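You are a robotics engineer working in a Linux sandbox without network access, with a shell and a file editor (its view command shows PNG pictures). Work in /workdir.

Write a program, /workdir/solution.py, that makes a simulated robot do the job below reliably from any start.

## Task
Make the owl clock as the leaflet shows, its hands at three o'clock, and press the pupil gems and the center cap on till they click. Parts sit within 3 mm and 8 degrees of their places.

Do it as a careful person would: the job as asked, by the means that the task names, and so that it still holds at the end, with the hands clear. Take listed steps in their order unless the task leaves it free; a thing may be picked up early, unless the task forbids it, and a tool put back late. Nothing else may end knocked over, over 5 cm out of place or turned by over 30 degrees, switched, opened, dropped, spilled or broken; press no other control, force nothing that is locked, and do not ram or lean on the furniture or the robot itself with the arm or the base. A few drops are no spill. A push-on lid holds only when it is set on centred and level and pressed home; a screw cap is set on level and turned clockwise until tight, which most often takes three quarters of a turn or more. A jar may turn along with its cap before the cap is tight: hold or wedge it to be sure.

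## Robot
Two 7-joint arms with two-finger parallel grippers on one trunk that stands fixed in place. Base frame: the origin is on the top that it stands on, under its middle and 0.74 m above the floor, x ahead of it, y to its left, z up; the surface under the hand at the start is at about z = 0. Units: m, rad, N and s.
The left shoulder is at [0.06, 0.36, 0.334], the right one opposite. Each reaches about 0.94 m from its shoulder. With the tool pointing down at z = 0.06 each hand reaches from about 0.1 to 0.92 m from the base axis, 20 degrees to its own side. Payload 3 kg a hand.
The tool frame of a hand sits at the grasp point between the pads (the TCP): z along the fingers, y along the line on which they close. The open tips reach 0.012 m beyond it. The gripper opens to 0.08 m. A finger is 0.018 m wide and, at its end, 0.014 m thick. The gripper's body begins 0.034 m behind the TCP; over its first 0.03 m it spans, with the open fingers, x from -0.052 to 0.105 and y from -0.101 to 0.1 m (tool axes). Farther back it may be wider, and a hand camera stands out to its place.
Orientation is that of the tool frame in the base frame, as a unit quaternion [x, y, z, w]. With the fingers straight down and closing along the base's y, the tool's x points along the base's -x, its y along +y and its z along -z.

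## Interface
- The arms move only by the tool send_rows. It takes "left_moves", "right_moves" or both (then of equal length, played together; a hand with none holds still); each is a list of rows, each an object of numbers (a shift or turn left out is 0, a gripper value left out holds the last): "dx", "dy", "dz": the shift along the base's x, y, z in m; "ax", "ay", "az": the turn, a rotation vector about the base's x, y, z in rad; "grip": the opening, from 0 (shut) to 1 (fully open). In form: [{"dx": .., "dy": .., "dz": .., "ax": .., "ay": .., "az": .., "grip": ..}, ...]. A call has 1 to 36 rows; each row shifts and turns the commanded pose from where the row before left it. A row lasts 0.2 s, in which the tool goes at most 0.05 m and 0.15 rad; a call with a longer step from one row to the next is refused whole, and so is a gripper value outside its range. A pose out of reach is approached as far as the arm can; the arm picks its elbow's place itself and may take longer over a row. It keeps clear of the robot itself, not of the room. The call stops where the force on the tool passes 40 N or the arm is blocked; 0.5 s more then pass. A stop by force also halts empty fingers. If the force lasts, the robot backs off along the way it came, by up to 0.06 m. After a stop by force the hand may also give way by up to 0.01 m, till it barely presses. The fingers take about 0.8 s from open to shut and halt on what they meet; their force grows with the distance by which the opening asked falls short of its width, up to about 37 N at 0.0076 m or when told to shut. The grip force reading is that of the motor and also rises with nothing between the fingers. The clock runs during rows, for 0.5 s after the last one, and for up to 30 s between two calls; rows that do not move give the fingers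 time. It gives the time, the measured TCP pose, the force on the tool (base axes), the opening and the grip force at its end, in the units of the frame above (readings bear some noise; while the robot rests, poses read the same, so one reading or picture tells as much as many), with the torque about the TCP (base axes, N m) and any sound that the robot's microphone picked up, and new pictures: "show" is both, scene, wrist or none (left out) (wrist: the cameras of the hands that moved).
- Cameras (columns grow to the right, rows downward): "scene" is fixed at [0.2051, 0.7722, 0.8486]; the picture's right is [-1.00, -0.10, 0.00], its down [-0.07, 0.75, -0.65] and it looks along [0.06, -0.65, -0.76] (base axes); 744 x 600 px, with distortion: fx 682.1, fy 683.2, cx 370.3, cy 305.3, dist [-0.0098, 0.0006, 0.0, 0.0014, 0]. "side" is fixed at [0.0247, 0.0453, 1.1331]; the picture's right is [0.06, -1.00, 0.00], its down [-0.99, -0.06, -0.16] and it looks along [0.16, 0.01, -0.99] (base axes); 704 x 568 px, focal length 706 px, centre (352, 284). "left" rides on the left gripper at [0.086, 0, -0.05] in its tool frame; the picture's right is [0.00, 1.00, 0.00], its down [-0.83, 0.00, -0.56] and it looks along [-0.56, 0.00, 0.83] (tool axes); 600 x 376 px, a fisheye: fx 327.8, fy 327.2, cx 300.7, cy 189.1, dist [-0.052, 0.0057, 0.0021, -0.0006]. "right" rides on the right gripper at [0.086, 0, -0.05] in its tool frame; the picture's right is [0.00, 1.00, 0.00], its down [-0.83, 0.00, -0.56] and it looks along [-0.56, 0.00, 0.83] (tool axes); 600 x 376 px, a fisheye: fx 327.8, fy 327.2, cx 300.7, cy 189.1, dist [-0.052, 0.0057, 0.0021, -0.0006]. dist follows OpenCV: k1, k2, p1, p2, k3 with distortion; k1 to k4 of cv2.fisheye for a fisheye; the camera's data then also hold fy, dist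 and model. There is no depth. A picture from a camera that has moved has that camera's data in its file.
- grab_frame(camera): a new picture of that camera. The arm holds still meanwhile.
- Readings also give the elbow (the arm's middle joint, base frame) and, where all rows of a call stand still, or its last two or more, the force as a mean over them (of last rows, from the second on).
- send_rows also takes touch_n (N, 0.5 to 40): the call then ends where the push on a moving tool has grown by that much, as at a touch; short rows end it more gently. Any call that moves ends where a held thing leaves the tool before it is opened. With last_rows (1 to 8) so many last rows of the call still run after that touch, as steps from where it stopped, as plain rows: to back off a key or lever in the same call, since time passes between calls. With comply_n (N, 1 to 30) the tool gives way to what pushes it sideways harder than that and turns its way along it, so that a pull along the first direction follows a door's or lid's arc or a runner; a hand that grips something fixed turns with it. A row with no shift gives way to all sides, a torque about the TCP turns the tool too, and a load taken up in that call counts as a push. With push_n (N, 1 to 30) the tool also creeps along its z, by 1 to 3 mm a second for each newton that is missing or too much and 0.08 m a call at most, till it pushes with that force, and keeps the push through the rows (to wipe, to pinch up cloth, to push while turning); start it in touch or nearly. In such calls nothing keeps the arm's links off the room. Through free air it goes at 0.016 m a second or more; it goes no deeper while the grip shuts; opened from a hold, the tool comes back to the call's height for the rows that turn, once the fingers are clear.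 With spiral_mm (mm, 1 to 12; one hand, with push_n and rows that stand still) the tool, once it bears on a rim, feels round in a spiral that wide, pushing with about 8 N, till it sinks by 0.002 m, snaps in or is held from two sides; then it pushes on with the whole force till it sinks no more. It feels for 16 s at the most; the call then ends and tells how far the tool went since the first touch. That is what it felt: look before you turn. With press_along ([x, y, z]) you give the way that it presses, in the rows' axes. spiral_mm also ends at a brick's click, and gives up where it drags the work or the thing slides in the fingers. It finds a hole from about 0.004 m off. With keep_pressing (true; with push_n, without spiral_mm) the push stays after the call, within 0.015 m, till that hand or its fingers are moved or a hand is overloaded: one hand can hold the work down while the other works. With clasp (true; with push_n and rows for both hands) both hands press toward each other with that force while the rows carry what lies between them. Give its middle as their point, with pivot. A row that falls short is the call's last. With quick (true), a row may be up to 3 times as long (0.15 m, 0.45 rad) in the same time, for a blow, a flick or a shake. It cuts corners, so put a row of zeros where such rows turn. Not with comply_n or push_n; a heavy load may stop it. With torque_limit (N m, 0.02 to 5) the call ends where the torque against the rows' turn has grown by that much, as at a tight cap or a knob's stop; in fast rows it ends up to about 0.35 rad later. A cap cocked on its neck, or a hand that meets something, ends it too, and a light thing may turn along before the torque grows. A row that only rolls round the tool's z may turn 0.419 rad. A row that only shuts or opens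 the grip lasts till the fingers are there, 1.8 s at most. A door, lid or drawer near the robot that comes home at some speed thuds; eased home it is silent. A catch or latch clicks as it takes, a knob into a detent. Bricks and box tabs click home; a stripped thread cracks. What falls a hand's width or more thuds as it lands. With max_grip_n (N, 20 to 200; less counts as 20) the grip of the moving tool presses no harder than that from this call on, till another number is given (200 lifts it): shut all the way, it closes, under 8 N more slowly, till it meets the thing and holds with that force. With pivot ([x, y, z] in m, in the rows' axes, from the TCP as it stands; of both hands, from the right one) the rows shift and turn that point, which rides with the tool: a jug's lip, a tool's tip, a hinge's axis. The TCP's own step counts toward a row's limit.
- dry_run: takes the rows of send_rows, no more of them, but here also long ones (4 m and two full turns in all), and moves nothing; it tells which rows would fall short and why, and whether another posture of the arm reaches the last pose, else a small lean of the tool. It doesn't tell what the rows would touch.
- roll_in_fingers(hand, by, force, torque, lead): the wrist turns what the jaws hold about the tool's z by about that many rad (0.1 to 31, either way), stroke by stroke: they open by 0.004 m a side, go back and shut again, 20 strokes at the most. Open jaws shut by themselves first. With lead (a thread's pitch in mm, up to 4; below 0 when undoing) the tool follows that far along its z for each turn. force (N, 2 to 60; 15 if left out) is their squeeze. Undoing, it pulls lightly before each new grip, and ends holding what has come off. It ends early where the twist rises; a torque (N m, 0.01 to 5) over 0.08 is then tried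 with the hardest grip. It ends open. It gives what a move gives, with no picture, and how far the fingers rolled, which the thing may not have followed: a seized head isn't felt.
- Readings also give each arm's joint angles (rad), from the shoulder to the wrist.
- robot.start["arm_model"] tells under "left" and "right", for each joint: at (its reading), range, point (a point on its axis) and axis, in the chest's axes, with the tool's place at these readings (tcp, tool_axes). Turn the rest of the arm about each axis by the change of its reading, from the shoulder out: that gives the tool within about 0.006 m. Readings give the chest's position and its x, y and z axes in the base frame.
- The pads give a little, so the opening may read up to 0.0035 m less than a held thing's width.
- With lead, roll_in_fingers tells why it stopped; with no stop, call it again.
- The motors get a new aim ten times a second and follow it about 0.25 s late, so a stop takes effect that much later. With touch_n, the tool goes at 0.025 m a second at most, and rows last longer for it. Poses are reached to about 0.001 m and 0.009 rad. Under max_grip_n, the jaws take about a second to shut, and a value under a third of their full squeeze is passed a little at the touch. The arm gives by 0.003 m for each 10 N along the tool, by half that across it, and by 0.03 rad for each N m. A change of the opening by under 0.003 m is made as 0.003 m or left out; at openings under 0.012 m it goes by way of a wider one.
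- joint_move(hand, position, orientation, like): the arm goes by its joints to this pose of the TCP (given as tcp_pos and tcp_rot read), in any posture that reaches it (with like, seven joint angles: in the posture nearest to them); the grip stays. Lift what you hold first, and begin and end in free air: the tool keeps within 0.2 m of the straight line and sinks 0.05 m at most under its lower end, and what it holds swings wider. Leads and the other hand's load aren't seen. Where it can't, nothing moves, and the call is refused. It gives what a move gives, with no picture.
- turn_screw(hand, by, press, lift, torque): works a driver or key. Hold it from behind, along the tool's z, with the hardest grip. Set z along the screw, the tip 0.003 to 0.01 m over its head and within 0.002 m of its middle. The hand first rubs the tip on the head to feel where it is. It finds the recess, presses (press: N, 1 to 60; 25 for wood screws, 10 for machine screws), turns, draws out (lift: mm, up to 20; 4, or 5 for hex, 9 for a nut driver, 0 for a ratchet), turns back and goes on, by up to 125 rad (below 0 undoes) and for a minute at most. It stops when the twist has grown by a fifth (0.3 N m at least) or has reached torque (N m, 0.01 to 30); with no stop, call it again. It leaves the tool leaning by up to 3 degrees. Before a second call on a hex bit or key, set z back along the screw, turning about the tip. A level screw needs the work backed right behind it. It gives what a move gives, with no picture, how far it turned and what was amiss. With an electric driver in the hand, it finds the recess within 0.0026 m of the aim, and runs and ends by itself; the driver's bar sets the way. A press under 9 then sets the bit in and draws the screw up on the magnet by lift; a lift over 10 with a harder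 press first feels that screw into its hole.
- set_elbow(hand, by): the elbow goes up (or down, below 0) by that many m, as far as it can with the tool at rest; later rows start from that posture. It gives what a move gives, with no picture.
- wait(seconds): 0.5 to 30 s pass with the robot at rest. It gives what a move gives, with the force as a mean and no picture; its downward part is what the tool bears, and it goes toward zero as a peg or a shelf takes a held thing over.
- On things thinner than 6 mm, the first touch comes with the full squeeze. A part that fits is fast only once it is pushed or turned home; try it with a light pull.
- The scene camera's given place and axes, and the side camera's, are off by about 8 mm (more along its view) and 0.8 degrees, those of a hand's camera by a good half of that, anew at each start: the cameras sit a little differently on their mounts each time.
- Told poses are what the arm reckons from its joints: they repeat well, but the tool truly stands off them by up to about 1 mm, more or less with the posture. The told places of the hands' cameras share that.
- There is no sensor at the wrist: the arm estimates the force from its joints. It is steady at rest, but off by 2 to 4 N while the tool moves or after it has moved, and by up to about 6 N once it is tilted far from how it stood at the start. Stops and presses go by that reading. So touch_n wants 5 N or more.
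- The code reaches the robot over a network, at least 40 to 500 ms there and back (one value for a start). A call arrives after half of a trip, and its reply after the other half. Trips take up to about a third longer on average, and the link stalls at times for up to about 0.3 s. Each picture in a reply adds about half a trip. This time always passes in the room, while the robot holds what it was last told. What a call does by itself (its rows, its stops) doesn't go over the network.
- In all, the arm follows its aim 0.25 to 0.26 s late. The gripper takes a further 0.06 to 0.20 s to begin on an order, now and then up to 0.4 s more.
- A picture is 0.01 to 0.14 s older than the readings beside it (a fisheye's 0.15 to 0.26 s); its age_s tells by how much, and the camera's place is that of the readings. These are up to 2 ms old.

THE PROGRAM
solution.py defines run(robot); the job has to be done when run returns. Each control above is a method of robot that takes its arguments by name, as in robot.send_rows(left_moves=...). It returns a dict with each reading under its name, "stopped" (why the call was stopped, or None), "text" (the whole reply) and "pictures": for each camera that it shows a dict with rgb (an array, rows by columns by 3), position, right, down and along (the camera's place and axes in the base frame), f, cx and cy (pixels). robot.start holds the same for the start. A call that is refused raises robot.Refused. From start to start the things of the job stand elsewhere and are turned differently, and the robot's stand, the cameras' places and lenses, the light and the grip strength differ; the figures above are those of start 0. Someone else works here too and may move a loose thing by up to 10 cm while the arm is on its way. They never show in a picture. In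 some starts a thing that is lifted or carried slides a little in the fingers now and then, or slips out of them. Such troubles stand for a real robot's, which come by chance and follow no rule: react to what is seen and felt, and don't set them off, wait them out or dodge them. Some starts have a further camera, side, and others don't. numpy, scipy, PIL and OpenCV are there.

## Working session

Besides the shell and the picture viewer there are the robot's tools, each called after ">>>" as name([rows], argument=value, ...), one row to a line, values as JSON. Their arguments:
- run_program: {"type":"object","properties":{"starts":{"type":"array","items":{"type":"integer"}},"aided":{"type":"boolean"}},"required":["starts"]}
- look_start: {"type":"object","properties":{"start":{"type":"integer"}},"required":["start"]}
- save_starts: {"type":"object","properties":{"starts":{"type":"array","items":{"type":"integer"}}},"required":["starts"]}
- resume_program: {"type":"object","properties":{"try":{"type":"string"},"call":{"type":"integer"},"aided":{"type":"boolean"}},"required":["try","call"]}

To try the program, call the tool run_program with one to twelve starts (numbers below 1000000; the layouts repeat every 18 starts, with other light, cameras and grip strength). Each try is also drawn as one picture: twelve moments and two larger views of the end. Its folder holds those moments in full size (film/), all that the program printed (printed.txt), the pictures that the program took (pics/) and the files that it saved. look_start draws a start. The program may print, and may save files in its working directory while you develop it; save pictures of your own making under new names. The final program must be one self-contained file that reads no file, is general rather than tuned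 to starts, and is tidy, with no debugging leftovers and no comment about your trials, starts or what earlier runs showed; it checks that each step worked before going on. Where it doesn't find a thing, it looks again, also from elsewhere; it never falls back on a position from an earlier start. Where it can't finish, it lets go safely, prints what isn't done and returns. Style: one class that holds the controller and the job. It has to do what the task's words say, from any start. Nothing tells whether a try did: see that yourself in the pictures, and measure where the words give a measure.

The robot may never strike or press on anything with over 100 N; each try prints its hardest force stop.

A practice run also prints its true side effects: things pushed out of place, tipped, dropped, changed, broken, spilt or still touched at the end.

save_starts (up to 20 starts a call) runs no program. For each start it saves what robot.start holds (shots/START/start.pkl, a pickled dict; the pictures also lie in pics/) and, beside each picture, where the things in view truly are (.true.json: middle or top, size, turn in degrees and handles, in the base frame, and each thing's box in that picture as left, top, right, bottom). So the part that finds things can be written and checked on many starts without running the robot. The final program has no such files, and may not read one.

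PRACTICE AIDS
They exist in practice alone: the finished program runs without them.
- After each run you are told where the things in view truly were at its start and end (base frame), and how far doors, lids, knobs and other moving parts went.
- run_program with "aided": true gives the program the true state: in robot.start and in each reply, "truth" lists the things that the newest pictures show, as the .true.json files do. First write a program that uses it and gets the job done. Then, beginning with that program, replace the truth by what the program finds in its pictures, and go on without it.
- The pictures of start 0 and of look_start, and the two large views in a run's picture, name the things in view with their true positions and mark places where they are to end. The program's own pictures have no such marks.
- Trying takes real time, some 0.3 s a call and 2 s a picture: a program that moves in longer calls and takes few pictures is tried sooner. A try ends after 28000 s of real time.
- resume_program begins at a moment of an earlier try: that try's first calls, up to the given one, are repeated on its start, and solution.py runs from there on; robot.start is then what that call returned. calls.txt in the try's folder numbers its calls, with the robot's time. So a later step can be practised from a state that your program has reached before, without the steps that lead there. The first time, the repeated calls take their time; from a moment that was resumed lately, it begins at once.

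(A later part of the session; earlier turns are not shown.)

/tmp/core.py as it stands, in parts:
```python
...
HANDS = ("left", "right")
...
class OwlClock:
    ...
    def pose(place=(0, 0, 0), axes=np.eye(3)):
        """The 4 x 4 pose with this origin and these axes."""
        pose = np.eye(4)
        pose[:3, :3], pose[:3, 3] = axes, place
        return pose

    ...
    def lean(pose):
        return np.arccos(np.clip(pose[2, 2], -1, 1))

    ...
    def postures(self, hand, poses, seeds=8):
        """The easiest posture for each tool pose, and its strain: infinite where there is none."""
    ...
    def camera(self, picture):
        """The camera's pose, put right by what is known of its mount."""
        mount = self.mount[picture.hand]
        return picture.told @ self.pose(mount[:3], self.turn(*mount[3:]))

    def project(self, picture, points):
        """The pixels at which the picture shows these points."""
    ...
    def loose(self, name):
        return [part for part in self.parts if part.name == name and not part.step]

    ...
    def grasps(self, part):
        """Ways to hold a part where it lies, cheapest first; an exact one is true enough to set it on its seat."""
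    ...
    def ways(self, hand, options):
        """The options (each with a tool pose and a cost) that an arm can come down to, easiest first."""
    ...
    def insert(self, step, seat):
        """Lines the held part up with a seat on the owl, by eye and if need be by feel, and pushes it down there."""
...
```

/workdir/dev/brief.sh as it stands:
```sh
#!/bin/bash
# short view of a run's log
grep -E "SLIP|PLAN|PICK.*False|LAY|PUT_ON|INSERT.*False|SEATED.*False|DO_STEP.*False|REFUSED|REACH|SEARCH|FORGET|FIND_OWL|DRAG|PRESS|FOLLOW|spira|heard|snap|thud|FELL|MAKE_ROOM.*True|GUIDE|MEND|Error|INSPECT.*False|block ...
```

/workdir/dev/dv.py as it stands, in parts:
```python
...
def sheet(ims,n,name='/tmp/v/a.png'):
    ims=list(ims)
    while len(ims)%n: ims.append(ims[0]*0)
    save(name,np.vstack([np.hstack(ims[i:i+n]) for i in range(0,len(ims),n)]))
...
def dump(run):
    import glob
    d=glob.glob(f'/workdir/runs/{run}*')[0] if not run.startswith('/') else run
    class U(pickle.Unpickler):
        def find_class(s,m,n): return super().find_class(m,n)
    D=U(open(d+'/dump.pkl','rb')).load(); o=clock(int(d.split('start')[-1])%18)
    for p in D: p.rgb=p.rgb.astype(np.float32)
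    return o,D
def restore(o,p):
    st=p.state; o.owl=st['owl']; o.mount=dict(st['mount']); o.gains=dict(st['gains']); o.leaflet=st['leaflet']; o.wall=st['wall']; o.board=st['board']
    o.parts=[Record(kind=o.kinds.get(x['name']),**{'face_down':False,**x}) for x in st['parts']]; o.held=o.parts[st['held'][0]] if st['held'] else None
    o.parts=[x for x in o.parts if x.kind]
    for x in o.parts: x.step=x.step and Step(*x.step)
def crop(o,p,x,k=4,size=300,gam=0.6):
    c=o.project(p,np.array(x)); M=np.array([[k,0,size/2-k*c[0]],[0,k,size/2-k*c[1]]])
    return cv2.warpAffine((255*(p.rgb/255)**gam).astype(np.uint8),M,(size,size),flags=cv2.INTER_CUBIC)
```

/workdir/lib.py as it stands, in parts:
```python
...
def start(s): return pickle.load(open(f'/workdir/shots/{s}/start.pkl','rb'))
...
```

```bash
cd /workdir; for s in 240 241 242 243 244 245 246 247; do echo $s $(grep SLIP runs/059_start$s/log.txt | sed 's/.*SLIP \([a-z ]*\) at.*/\1,/'); done; echo; dev/brief.sh runs/059_start240 175 | awk '/PLAN minute/{f=1} f' | grep -vE "REFUSED|FORGET (cap|gem)" | sed 's/FELL.*room/FELL room/; s/REPLY //' | cut -c1-150 | head -24; echo; dev/brief.sh runs/059_start246 175 | tac | awk '{print} /SLIP/{exit}' | tac | grep -vE "REFUSED|FORGET (cap|hour|minute)" | cut -c1-140 | head -24; echo; grep -B3 "40 N" runs/059_start245/log.txt | sed 's/  */ /g' | cut -c1-140
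```

```text
240 wing, foot, yellow eye, teal eye, minute hand,
241 wing, yellow eye, teal eye, gem,
242 wing, foot, beak, gem, minute hand,
243 wing, yellow eye, teal eye, hour hand, minute hand,
244 wing, beak, yellow eye, gem, cap,
245 wing, teal eye, gem, minute hand, cap,
246 wing, yellow eye, teal eye, gem,
247 teal eye, gem, hour hand, minute hand, cap,

 990 #754 PLAN minute hand[ 95.4 -239.6 -0.6] h-153 l0 -> way(left True tot7.6 g2.0 w17 at[ 96. -239. 16.] z[-0.22, -0.26, -0.94] yaw-131)
 997 #757 FELL room 7 time_s: 996.8 / left_tcp_pos: [0.0955, -0.2391
 997 #757 PICK minute hand[ 95.4 -239.6 -0.6] h-153 l0 -> False
1013 #766 PLAN minute hand[ 95.5 -239.8 -0.7] h-153 l0 -> way(right False tot5.3 g2.3 w17 at[ 95. -235. 16.] z[0.06, -0.78, -0.62] yaw94)
1047 #787 FELL room -50 time_s: 1047.4 / left_tcp_pos: [0.1909, 0
1047 #788 send_rows thud
1054 #792 SLIP minute hand at [ 92.4 -200.5 115. ] pitch 1.0 []
1054 #792 REACH way(right tot0.8 g0.6 w0 at[336. 230. 25.] z[-0.72, 0.3, -0.62] yaw-23) -> False
1058 #796 LAY minute hand -> None
1071 #804 PLAN minute hand[ 89. -281.8 6. ] h140 l52 TILTED -> None
1094 #816 PLAN minute hand[ 88.9 -281.5 6.2] h140 l53 TILTED -> None
1111 #824 PLAN minute hand[ 88.7 -281.8 6.2] h140 l53 TILTED -> None
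1128 #832 PLAN minute hand[ 88.9 -281.5 6.1] h140 l52 TILTED -> None
1143 #840 PLAN minute hand[ 89. -281.6 6.1] h140 l51 TILTED -> None
1165 #852 FELL room 21 time_s: 1165.2 / left_tcp_pos: [0.0906, -0
1165 #852 REACH way(left tot6.4 g0.0 w0 at[ 58. -214. 156.] z[0.04, -0.09, -1.0] yaw-67) -> False
1173 #857 PLAN minute hand[ 88.7 -281.4 6. ] h140 l51 TILTED -> None
1186 #862 REACH way(left tot5.9 g0.0 w0 at[ 64. -226. 115.] z[0.25, -0.6, -0.76] yaw112) -> False
1194 #866 PLAN minute hand[ 88.7 -281.4 6.2] h140 l53 TILTED -> None
1215 #875 PLAN minute hand[ 88.6 -281.4 5.9] h140 l50 TILTED -> None
1239 #885 PLAN minute hand[ 88.4 -281.6 6.2] h140 l53 TILTED -> None
1259 #895 PLAN minute hand[ 88.9 -281.4 6. ] h140 l51 TILTED -> None
1275 #904 PLAN minute hand[ 88.9 -281.6 6.1] h140 l52 TILTED -> None
1295 #918 FELL room 17 time_s: 1294.8 / left_tcp_pos: [0.1606, -0.2

 840 #631 SLIP gem at [272.7 363.7 115. ] pitch 1.1 []
 840 #631 REACH way(right tot0.1 g0.0 w0 at[399. 148. 59.] z[-0.27, -0.11, -0.96] yaw22) -> False
 840 #631 PUT_ON gem -> False
 845 #635 LAY gem -> None
 859 #645 FORGET gem[273.2 363.3 97.7] h-97 l0 -> None
 859 #645 INSPECT gem[273.2 363.3 97.7] h-97 l0 -> False
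 865 #648 SEARCH gem -> None
 882 #657 PLAN gem[152.5 407. 13.3] h21 l180 TILTED -> None
 894 #665 PLAN gem[152.5 406.9 13.2] h41 l180 TILTED -> None
 903 #671 PLAN gem[152.8 406.8 13.2] h17 l180 TILTED -> None
 911 #677 PLAN gem[152.6 406.7 13.1] h24 l180 TILTED -> None
 921 #684 PLAN gem[152.6 407.1 13.4] h33 l180 TILTED -> None
 941 #695 PLAN gem[152.8 407.5 13.3] h58 l180 TILTED -> None
 949 #701 PLAN gem[152.4 407.6 13.3] h19 l180 TILTED -> None
 965 #723 PLAN gem[152.7 407.9 0.1] h-110 l0 -> None
 985 #733 PLAN gem[152.6 406.9 13.3] h9 l180 TILTED -> None
1006 #750 PLAN gem[152.3 407.2 13.3] h108 l180 TILTED -> None
1020 #759 PLAN gem[152.8 406.9 13.1] h39 l180 TILTED -> None
1031 #766 PLAN gem[152.5 406.9 13.2] h25 l180 TILTED -> None
1042 #773 PLAN gem[152.6 406.9 13.3] h46 l180 TILTED -> None
1052 #779 PLAN gem[152.5 406.9 13.2] h16 l180 TILTED -> None
1066 #788 PLAN gem[152.7 407. 13.3] h26 l180 TILTED -> None
1078 #796 PLAN gem[152.5 406.9 13.3] h-12 l180 TILTED -> None
1098 #807 PLAN gem[152.5 407.1 13.3] h36 l180 TILTED -> None

 274 #170 send l True grip z148.8 [0.4 0.1 0. ] [-0.1 -0.1 0.1] F[-1.9 1.3 -1.6] w0.0
 274 #170 WIPE_OFF left -> None
 274 #170 LAY wing -> None
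 277 #172 REPLY joint_move stopped (left hand): the force on the tool passed its limit at 40 N (the readings are from 
 279 #172 REACH way(left tot0.3 g0.0 w0 at[388. 235. 134.] z[-0.11, 0.11, -0.99] yaw-45) -> False
 279 #173 REPLY joint_move stopped (left hand): the force on the tool passed its limit at 40 N (the readings are from 
```

```bash
cd /workdir && sed 's/  */ /g' runs/059_start245/log.txt | awk '$1>=236 && $1<=292' | grep -vE "fit " | cut -c1-150; cat > /tmp/t4.py <<'EOF'
import sys; sys.path.insert(0,'/workdir/dev')
from dv import *
o,D=dump('059_start246'); p=[p for p in D if p.by=='look'][-14]; restore(o,p); part=o.loose('gem')[0]
g=o.grasps(part); print('gem',part.pose[:3,3],np.degrees(o.lean(part.pose)),'grasps',len(g))
for h in HANDS:
    poses=np.array([x.pose for x in g]); best,strain=o.postures(h,poses); print(h,'reach',np.isfinite(strain).sum(),'ways',len(o.ways(h,g)))
o,D=dump('059_start241'); ims=[]; x=np.array([0.369,-0.024,0.043])
for p in D[-70:]:
    restore(o,p); u=o.project(p,x); d=np.linalg.norm(o.camera(p)[:3,3]-x)
    if 60<u[0]<540 and 50<u[1]<290 and d<0.3 and abs(o.owl[1,3]-0.02)<0.01: ims.append(crop(o,p,x,k=3,size=240,gam=0.6))
print(len(ims)); os.system('rm -f /tmp/v/a.png'); sheet(ims[:12],6)
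EOF
python3 /tmp/t4.py
```

```text
 239 #146 send l True touch=12 z24.9 [-0.5 -0.2 -0.2] [0.2 0. 0.1] F[0.2 1.9 0.1] w39.9
 242 #149 send l True grip z25.1 [-0.5 -0.2 0. ] [0.2 0. 0.1] F[0.1 1.8 0.5] w31.2
 246 #153 PICK wing[ 239.3 -144. 8.6] h-23 l0 FACEDOWN -> True
 249 #155 REFUSED joint_move it found no way there; nothing moved 
 257 #159 FOLLOW_HOLD pic36 -> True
 268 #165 send l True touch=12 z111.7 [ 0.2 -0.2 -0.1] [-0.1 -0.1 0.1] F[-2.2 -0.3 -1.7] w31.2
 270 #166 send l True touch=6 z99.6 [-0.2 -0.3 -0.2] [-0.1 -0.1 0.1] F[-2.1 0.7 -1.8] w31.2
 272 #168 send l True grip z99.6 [-0.2 -0.3 -0.2] [-0.1 -0.1 0.1] F[-2.1 0.6 -1.6] w42.2
 274 #170 send l True grip z148.8 [0.4 0.1 0. ] [-0.1 -0.1 0.1] F[-1.9 1.3 -1.6] w0.0
 274 #170 WIPE_OFF left -> None
 274 #170 LAY wing -> None
 277 #172 REPLY joint_move stopped (left hand): the force on the tool passed its limit at 40 N (the readings are from 
 279 #172 REACH way(left tot0.3 g0.0 w0 at[388. 235. 134.] z[-0.11, 0.11, -0.99] yaw-45) -> False
 279 #173 REPLY joint_move stopped (left hand): the force on the tool passed its limit at 40 N (the readings are from 
 280 #173 REACH way(left tot0.7 g0.0 w0 at[398. 213. 131.] z[-0.15, 0.36, -0.92] yaw-67) -> False
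 292 #180 INSPECT wing[346.6 231.5 24.2] h179 l90 TILTED FACEDOWN -> True
 292 #180 PLAN wing[346.6 231.5 24.2] h179 l90 TILTED FACEDOWN -> way(right False tot1.1 g1.0 w9 at[347. 236. 31.] z[-0.0, -0.01, -1.0] yaw179)
gem [0.15 0.41 0.01] 179.9777395269668 grasps 54
left reach 0 ways 0
right reach 0 ways 0
13
```

View /tmp/v/a.png

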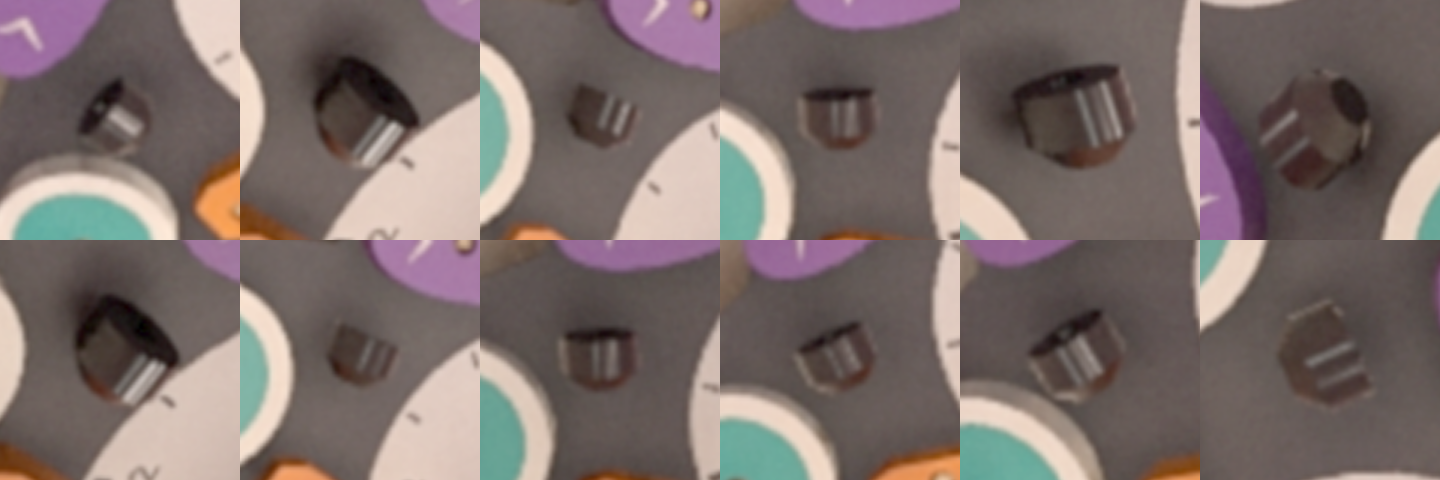

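```bash
cd /workdir && awk '$2>272 && $2<284' runs/059_start245/calls.txt | cut -c1-200; cat > solution.py <<'EOF'
def run(robot):
    print(robot.start['text'][:900])
    for c in ('scene','left'): robot.grab_frame(camera=c)
EOF
```

```text
168 273.1 s send_rows
169 274.4 s send_rows
170 277.4 s joint_move
171 278.6 s joint_move
172 280.0 s joint_move
173 283.7 s joint_move
```

>>> resume_program(try="059_start245", call=170)

```text
start 245: the program ran to its end; ended at 278 s after 2 calls; force stops 0; side effects: owl clock leaflet is still touched; picture: runs/060_start245/film.png
truly, at the start (base frame, m): owl clock body middle [0.325, -0.02, 0.036], turned -90.0 degrees; owl wing middle [0.294, 0.278, 0.014], turned 23.0 degrees; yellow eye disc middle [0.4, -0.195, 0.014], turned -90.0 degrees; owl foot middle [0.074, 0.162, 0.005], turned -37.0 degrees; owl wing middle [0.36, -0.325, 0.014], turned 68.0 degrees; teal eye disc middle [0.403, 0.125, 0.014], turned -87.0 degrees; owl foot middle [0.257, 0.186, 0.014], turned -146.0 degrees; owl beak middle [0.46, -0.188, 0.014], turned -92.0 degrees; hour hand middle [0.219, -0.15, 0.014], turned -177.0 degrees; minute hand middle [0.189, -0.25, 0.014], turned -43.0 degrees; pupil gem middle [0.31, 0.125, 0.016], turned -90.0 degrees; pupil gem middle [0.31, 0.18, 0.016], turned -90.0 degrees; center cap middle [0.328, -0.192, 0.016], turned -141.0 degrees; owl clock leaflet middle [0.595, -0.02, 0.133], turned -90.0 degrees
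truly, at the end (base frame, m): owl clock body middle [0.324, -0.021, 0.036], turned -90.0 degrees; owl wing middle [0.299, 0.055, 0.039], turned -92.0 degrees; yellow eye disc middle [0.4, -0.195, 0.014], turned -90.0 degrees; owl foot middle [0.074, 0.162, 0.005], turned -37.0 degrees; owl wing middle [0.351, 0.237, 0.025], turned -1.0 degrees; teal eye disc middle [0.403, 0.125, 0.014], turned -87.0 degrees; owl foot middle [0.257, 0.186, 0.014], turned -146.0 degrees; owl beak middle [0.46, -0.188, 0.014], turned -92.0 degrees; hour hand middle [0.209, -0.168, 0.014], turned 171.0 degrees; minute hand middle [0.189, -0.25, 0.014], turned -43.0 degrees; pupil gem middle [0.31, 0.125, 0.016], turned -90.0 degrees; pupil gem middle [0.31, 0.18, 0.016], turned -90.0 degrees; center cap middle [0.328, -0.192, 0.016], turned -141.0 degrees; owl clock leaflet middle [0.608, -0.051, 0.136], turned -90.0 degrees; beige project board middle [0.325, -0.02, 0.005], turned -90.0 degrees
time_s: 277.3
left_tcp_pos: [0.5552, 0.1482, 0.1973]
left_tcp_rot: [0.783, 0.559, -0.15, 0.227]
left_ft_force: [-2.3, 0.3, 0.8]
left_wrist_torque: [0.06, -0.23, 0.15]
left_opening: 0.0
left_grasp_force: 22.6
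left_joint angles: [-0.89, 0.354, 1.211, 2.372, 0.41, 0.501, -1.979]
left_elbow: [0.2059, 0.4179, 0.6201]
right_tcp_pos: [0.3687, -0.5456, 0.297]
right_tcp_rot: [-0.485, 0.847, -0.041, -0.215]
right_ft_force: [-2.9, -1.8, 0.3]
right_wrist_torque: [-0.1, -0.24, -0.07]
right_opening: 0.0433
right_grasp_force: 0.1
right_joint angles: [-1.133, -0.562, 0.737, 2.599, -0.051, 1.14, -1.525]
right_elbow: [0.061, -0.2311, 0.6342]
chest position: [0.0001, -0.0001, 0.3339]
chest axes: [[1.0, -0.0002, 0.0], [0.0002, 1.0, 0.0], [0.0, 0.0, 1.0]]
```

```bash
cd /workdir && ./build.sh && wc -l solution.py && cat src/50_arm.py src/60_move.py
```

```text
1628 solution.py

    # ------------------------------------------------------------------ the arms' geometry

    @staticmethod
    def balls(start, end, count, radius, guard=0.0):
        """A row of balls: centre, radius, and the radius by which the robot keeps them off its arms' bases."""
        return [(*centre, radius, radius + guard) for centre in np.linspace(start, end, count)]

    @staticmethod
    def other(hand):
        return HANDS[hand == "left"]

    def arm_model(self, hand):
        """Joint axes of an arm, and balls that cover its links."""
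        told = self.robot.start["arm_model"][hand]
        chest = np.array(self.robot.start["chest position"])
        point, axis = np.array(told["point"]) + chest, np.array(told["axis"])
        axis /= np.linalg.norm(axis, axis=1)[:, None]
        tool = self.pose(told["tcp"] + chest, Rotation.from_matrix(np.array(told["tool_axes"]).T).as_matrix())
        shoulder, upper, elbow, wrist = point[1:5]
        fore = axis[4] * np.sign(axis[4] @ (wrist - elbow))
        x, y = shoulder[:2]

        def on_tool(start, end, *size):
            return self.balls(*self.placed(tool, [start, end]), *size)

        links = {
            0: self.balls(shoulder - 0.062 * axis[1], shoulder + 0.062 * axis[1], 3, 0.07),
            2: self.balls(0.7 * shoulder + 0.3 * upper, upper, 4, 0.06)
            + self.balls(elbow - 0.055 * axis[3], elbow + 0.055 * axis[3], 3, 0.058),
            4: self.balls(wrist - 0.35 * fore, wrist - 0.2 * fore, 3, 0.06)
            + self.balls(wrist - 0.13 * fore, wrist, 3, 0.045),
            5: self.balls(wrist - 0.07 * axis[5], wrist + 0.07 * axis[5], 3, 0.05, 0.008)
            + on_tool((0, 0, -0.215), (0, 0, -0.215), 1, 0.052),
            6: on_tool((0, 0, -0.17), (0, 0, -0.125), 2, 0.048)
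            + on_tool((0, -0.07, -0.068), (0, 0.07, -0.068), 5, 0.036, 0.008)
            + on_tool((0.055, 0, -0.11), (0.092, 0, -0.06), 3, 0.024, -0.017),
        }
        base = (self.balls((x, y, 0.19), (x, y, 0.26), 2, 0.066)
                + self.balls((x, y, 0.06), (x - 0.08, y, 0.06), 2, 0.09)
                + self.balls((x, y, 0.13), (x, y, 0.13), 1, 0.092)
                + self.balls((x - 0.11, y - 0.05, 0), (x - 0.11, y + 0.05, 0), 2, 0.06))
        return Record(point=point, axis=axis, tool=tool, rest=np.array(told["at"]), range=np.array(told["range"]),
                      balls=np.vstack(list(links.values())), base=np.array(base),
                      link=np.concatenate([[joint] * len(balls) for joint, balls in links.items()]))

    def link_poses(self, hand, angles):
        """How far each link has moved from its start, for many postures at once: turns and shifts."""
        arm = self.arms[hand]
        turn, shift, turns, shifts = np.tile(np.eye(3), (len(angles), 1, 1)), np.zeros((len(angles), 3)), [], []
        for joint in range(7):
            own = Rotation.from_rotvec((angles[:, joint] - arm.rest[joint])[:, None] * arm.axis[joint]).as_matrix()
            shift = shift + np.einsum("nij,nj->ni", turn, arm.point[joint] - own @ arm.point[joint])
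            turn = turn @ own
            turns.append(turn)
            shifts.append(shift)
        return np.stack(turns, 1), np.stack(shifts, 1)

    def tool_at(self, hand, angles):
        turns, shifts = self.link_poses(hand, angles[None])
        return self.pose(shifts[0, 6], turns[0, 6]) @ self.arms[hand].tool

    def solve(self, hand, poses, angles, steps=40):
        """Joint angles for many tool poses, by damped steps from the given ones, and which of them arrive."""
        arm = self.arms[hand]
        low, high = arm.range[:, 0] + 0.05, arm.range[:, 1] - 0.05
        for _ in range(steps):
            turns, shifts = self.link_poses(hand, angles)
            tip = turns[:, 6] @ arm.tool[:3, 3] + shifts[:, 6]
            twist = Rotation.from_matrix(poses[:, :3, :3] @ (turns[:, 6] @ arm.tool[:3, :3]).transpose(0, 2, 1))
            error = np.c_[poses[:, :3, 3] - tip, 0.3 * twist.as_rotvec()]
            axes = np.einsum("nkij,kj->nki", turns, arm.axis)
            levers = tip[:, None] - np.einsum("nkij,kj->nki", turns, arm.point) - shifts
            slope = np.concatenate([np.cross(axes, levers), 0.3 * axes], 2)
            pull = np.einsum("nki,ni->nk", slope, error)
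            slope *= ~((angles <= low) & (pull < 0) | (angles >= high) & (pull > 0))[..., None]
            damped = slope.transpose(0, 2, 1) @ slope + 3e-4 * np.eye(6)
            step = (slope @ np.linalg.solve(damped, error[..., None]))[..., 0]
            angles = np.clip(angles + step / np.maximum(1, 2 * np.abs(step).max(1))[:, None], low, high)
        return angles, np.linalg.norm(error, axis=1) < MM

    def covering(self, hand, angles):
        """The balls that cover an arm for many postures."""
        arm = self.arms[hand]
        turns, shifts = self.link_poses(hand, angles)
        centres = np.einsum("nkij,kj->nki", turns[:, arm.link], arm.balls[:, :3]) + shifts[:, arm.link]
        return np.concatenate([centres, np.tile(arm.balls[:, 3:], (len(angles), 1, 1))], 2)

    def clearance(self, hand, angles, idle=None, floor=-0.03):
        """The arm's distance from the robot, the leaflet, the walls and the level `floor`, for many postures."""
        def gap(these, those, guarded=True):
            apart = np.linalg.norm(these[:, :, None, :3] - those[..., None, :, :3], axis=-1)
            return (apart - these[:, :, None, 3 + guarded] - those[..., None, :, 3]).min((1, 2))

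        arm, partner = self.arms[hand], self.other(hand)
        balls = self.covering(hand, angles).astype(np.float32)
        idle = self.joints(partner) if idle is None else idle
        mast = (self.balls((0, 0, 0.025), (0, 0, 0.025), 1, 0.05)
                + self.balls((0.05, 0, 0.088), (-0.08, 0, 0.088), 5, 0.028)
                + self.balls((0, 0, 0.12), (-0.13, 0, 0.83), 16, 0.026)
                + self.balls((-0.13, -0.08, 0.88), (-0.13, 0.08, 0.88), 3, 0.07))
        around = np.vstack([self.arms[partner].base, self.covering(partner, idle[None])[0]]).astype(np.float32)
        x, y, z, radius, _ = balls.transpose(2, 0, 1)
        leaflet = np.maximum(0.808 * (LEAFLET_FOOT - x) + 0.589 * z,
                             np.maximum(self.leaflet[0] - y, y - self.leaflet[1]))
        walls = np.minimum(np.minimum(ROOM_DEPTH - x, y - self.wall), np.maximum(SHELF_FRONT - x, SHELF_BOTTOM - z))
        room = np.minimum(np.minimum(leaflet, walls) + 0.015, z - floor) - radius
        room -= 0.01 * (room < 0.015)
        return np.min([gap(balls[:, arm.link > 0], np.float32(mast), False), gap(balls[:, arm.link > 0], around),
                       gap(balls[:, arm.link >= 4], arm.base), gap(balls[:, arm.link >= 5], balls[:, arm.link <= 2]),
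                       room[:, arm.link > 0].min(1)], 0)

    def rest_posture(self, hand):
        """The arm drawn up and turned away from the work, as far as the wall lets it."""
        for away, twist in ((-1.2, 0), (-1.2, 0.8), (-0.4, 0), (-0.15, 0), (0, 0)):
            angles = np.array([away, -0.6, twist, 2.6, 0.0, 1.14, -np.pi / 2])
            balls = self.covering(hand, angles[None])[0]
            if (balls[:, 1] - balls[:, 3]).min() > self.wall + 0.05:
                break
        return angles

    def strain(self, hand, angles):
        """How awkward postures are: twisted, near a joint's end, or near something; from CRAMPED on, too near."""
        arm = self.arms[hand]
        spare = np.minimum(angles - arm.range[:, 0], arm.range[:, 1] - angles)
        room = self.clearance(hand, angles, self.rest_posture(self.other(hand)))
        return (angles ** 2 @ [0.03, 0.05, 0.2, 0, 0.15, 0, 0.01] + 4 * np.maximum(0.25 - spare, 0).sum(1)
                + 90 * np.maximum(0.045 - room, 0) + 2 * (room < 0.015) + CRAMPED * (room < 0.005))

    def postures(self, hand, poses, seeds=8):
        """The easiest posture for each tool pose, and its strain: infinite where there is none."""
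        arm = self.arms[hand]
        side = arm.axis[0, 2]
        bearing = np.arctan2(*(poses[:, :3, 3] - arm.point[0]).T[1::-1])
        roll = side * (bearing - np.arctan2(-poses[:, 0, 1], poses[:, 1, 1]))
        best, least = np.tile([0.0, 0.2, 0.0, 2.4, 0.0, 0.5, 0.0], (len(poses), 1)), np.full(len(poses), np.inf)
        best[:, 0], best[:, 6] = side * bearing, (roll + 1.25 * np.pi) % (2 * np.pi) - 1.25 * np.pi
        chosen = np.arange(len(poses))
        for widest in (1.3, 0.9):
            spread = np.tile(np.linspace(0, widest, seeds), len(chosen))[:, None] * [0.8, 0.4, 1, 0.2, 1.6, 0.4, 1.6]
            start = np.repeat(best[chosen], seeds, 0) + spread * self.random.normal(size=spread.shape)
            angles, arrived = self.solve(hand, np.repeat(poses[chosen], seeds, 0), np.clip(start, *arm.range.T))
            cost = np.where(arrived, self.strain(hand, angles), np.inf).reshape(-1, seeds)
            best[chosen], least[chosen] = angles[cost.argmin(1) + seeds * np.arange(len(chosen))], cost.min(1)
            chosen = np.flatnonzero((least > 1.5) & (least < CRAMPED + AWKWARD))
            if least.min() < 0.7 or not len(chosen):
                break
        return best, np.where(least < CRAMPED, least, np.inf)

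    # ------------------------------------------------------------------ moving

    def tool(self, hand):
        return self.pose(self.state[hand + "_tcp_pos"], Rotation.from_quat(self.state[hand + "_tcp_rot"]).as_matrix())

    def joints(self, hand):
        return np.array(self.state[hand + "_joint angles"])

    def opening(self, hand):
        return self.state[hand + "_opening"]

    def note(self, reply):
        """Keeps a call's readings, and whether a click was heard."""
        self.state = reply
        self.clicked |= any(sound in str(reply.get("heard")) for sound in ("snap", "click"))

    def rows(self, hand, goal, stride=0.04):
        """Rows that lead the commanded pose straight to the goal."""
        way = self.offset(self.aim[hand], goal)
        count = int(min(36, max(np.linalg.norm(way[:3]) / stride, np.linalg.norm(way[3:]) / 0.12) + 1))
        return [dict(zip(("dx", "dy", "dz", "ax", "ay", "az"), map(float, way / count)))] * count

    def send(self, hand, rows, goal=None, **options):
        """Plays rows; true if they ran through and the tool stands at the goal."""
        self.note(self.robot.send_rows(**{hand + "_moves": rows}, **options))
        arrived = (goal is not None and not self.state["stopped"]
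                   and np.linalg.norm(self.offset(self.tool(hand), goal) * [1, 1, 1, 0.1, 0.1, 0.1]) < 4 * MM)
        self.aim[hand] = goal if arrived else self.tool(hand)
        return arrived

    def glide(self, hand, goal, stride=0.04, **options):
        """Moves the tool straight to the goal; true if it gets there."""
        return self.send(hand, self.rows(hand, goal, stride), goal, **options)

    def jaws(self, hand, width, **options):
        self.send(hand, [{"grip": float(np.clip(width / FULL_OPENING, 0, 1))}], self.aim[hand], **options)

    def route(self, hand, goal):
        """Postures that lead the arm to the goal on clear straight lines in joint space; none if there is no way."""
        start = self.joints(hand)
        ends = np.array([start, goal])
        lifted = [self.moved(self.tool_at(hand, angles), shift) for angles in ends
                  for shift in ((0, 0, 0.06), (0.05, 0, 0.15), (0.12, 0, 0.1))]
        near = self.solve(hand, np.array(lifted), np.repeat(ends, 3, 0))[0]
        between = start + (goal - start) * self.random.uniform(0, 1, (150, 7))
        between += self.random.normal(0, 0.4, (150, 7)) - [0, 0.3, 0, 0.3, 0, 0, 0]
        nodes = np.vstack([ends, near, np.clip(between, *(self.arms[hand].range + [0.1, -0.1]).T)])
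        room = self.clearance(hand, nodes, floor=0.05)
        needed = min(0.03, room[0] - 0.004, room[1] - 0.004)
        nodes = nodes[room > needed]
        length = np.linalg.norm((nodes[:, None] - nodes) * [1, 1, 1, 1, 0.5, 0.5, 0.2], axis=2) + 0.5
        lowest = min(TRAVEL_HEIGHT, self.tool(hand)[2, 3], self.tool_at(hand, goal)[2, 3]) - 0.012
        for _ in range(300):
            distance, previous = shortest_path(length, indices=1, return_predecessors=True)
            if np.isinf(distance[0]):
                break
            path = [0]
            while path[-1] != 1:
                path.append(previous[path[-1]])
            for a, b in zip(path, path[1:]):
                line = np.linspace(nodes[a], nodes[b], int(12 * length[a, b]))
                turns, shifts = self.link_poses(hand, line)
                height = (turns[:, 6] @ self.arms[hand].tool[:3, 3] + shifts[:, 6])[:, 2]
                if self.clearance(hand, line, floor=0.05).min() < needed or height.min() < lowest:
                    length[a, b] = length[b, a] = np.inf
                    break
            else:
                return list(nodes[path[1:]])
        return []

    def hop(self, hand, angles, halvings=2):
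        """A short move by the joints or, where the robot refuses that, in halves and in the end by rows."""
        pose = self.tool_at(hand, angles)
        try:
            self.note(self.robot.joint_move(hand=hand, position=pose[:3, 3].tolist(), like=angles.tolist(),
                                            orientation=Rotation.from_matrix(pose[:3, :3]).as_quat().tolist()))
        except self.robot.Refused:
            if not halvings:
                return self.glide(hand, pose)
            return all(self.hop(hand, end, halvings - 1) for end in ((self.joints(hand) + angles) / 2, angles))
        self.aim[hand] = self.tool(hand) if self.state["stopped"] else pose
        return not self.state["stopped"]

    def swing(self, hand, goal):
        """Takes the arm to a posture through free air; false if it doesn't get there."""
        path = self.route(hand, goal) or self.route(hand, goal)
        for node in path:
            start = self.joints(hand)
            pieces = int(np.abs((node - start) * [1, 1, 1, 1, 0.7, 0.7, 0.2]).max() / 1.1) + 1
            if not all(self.hop(hand, angles) for angles in np.linspace(start, node, pieces + 1)[1:]):
                return False
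        return bool(path)

    def rise(self, hand):
        """Lifts the tool straight up to the height at which it travels."""
        if self.aim[hand][2, 3] < TRAVEL_HEIGHT - 0.005:
            self.glide(hand, self.moved(self.aim[hand], UP * (TRAVEL_HEIGHT - self.aim[hand][2, 3])), 0.025)

    def park(self, hand):
        """Takes an arm up and out of the way."""
        self.rise(hand)
        if np.abs(self.joints(hand) - self.rest_posture(hand)).max() > 0.3:
            self.swing(hand, self.rest_posture(hand))

    def reach(self, way):
        """Brings an arm to the posture in which a way begins, with the other arm parked; remembers a failure."""
        self.park(self.other(way.hand))
        self.active = way.hand
        self.rise(way.hand)
        arrived = self.swing(way.hand, way.above)
        if not arrived and (self.held is None or self.holding()):
            self.failures.append((way.hand, way.pose))
        return arrived
```

```bash
cd /workdir && ls; ls -d */ ; ls tries 2>/dev/null | tail -20
```

```text
base.py
build.sh
dev
kin.py
lib.py
pics
runs
shots
solution.py
src
start0
dev/
pics/
runs/
shots/
src/
start0/
```

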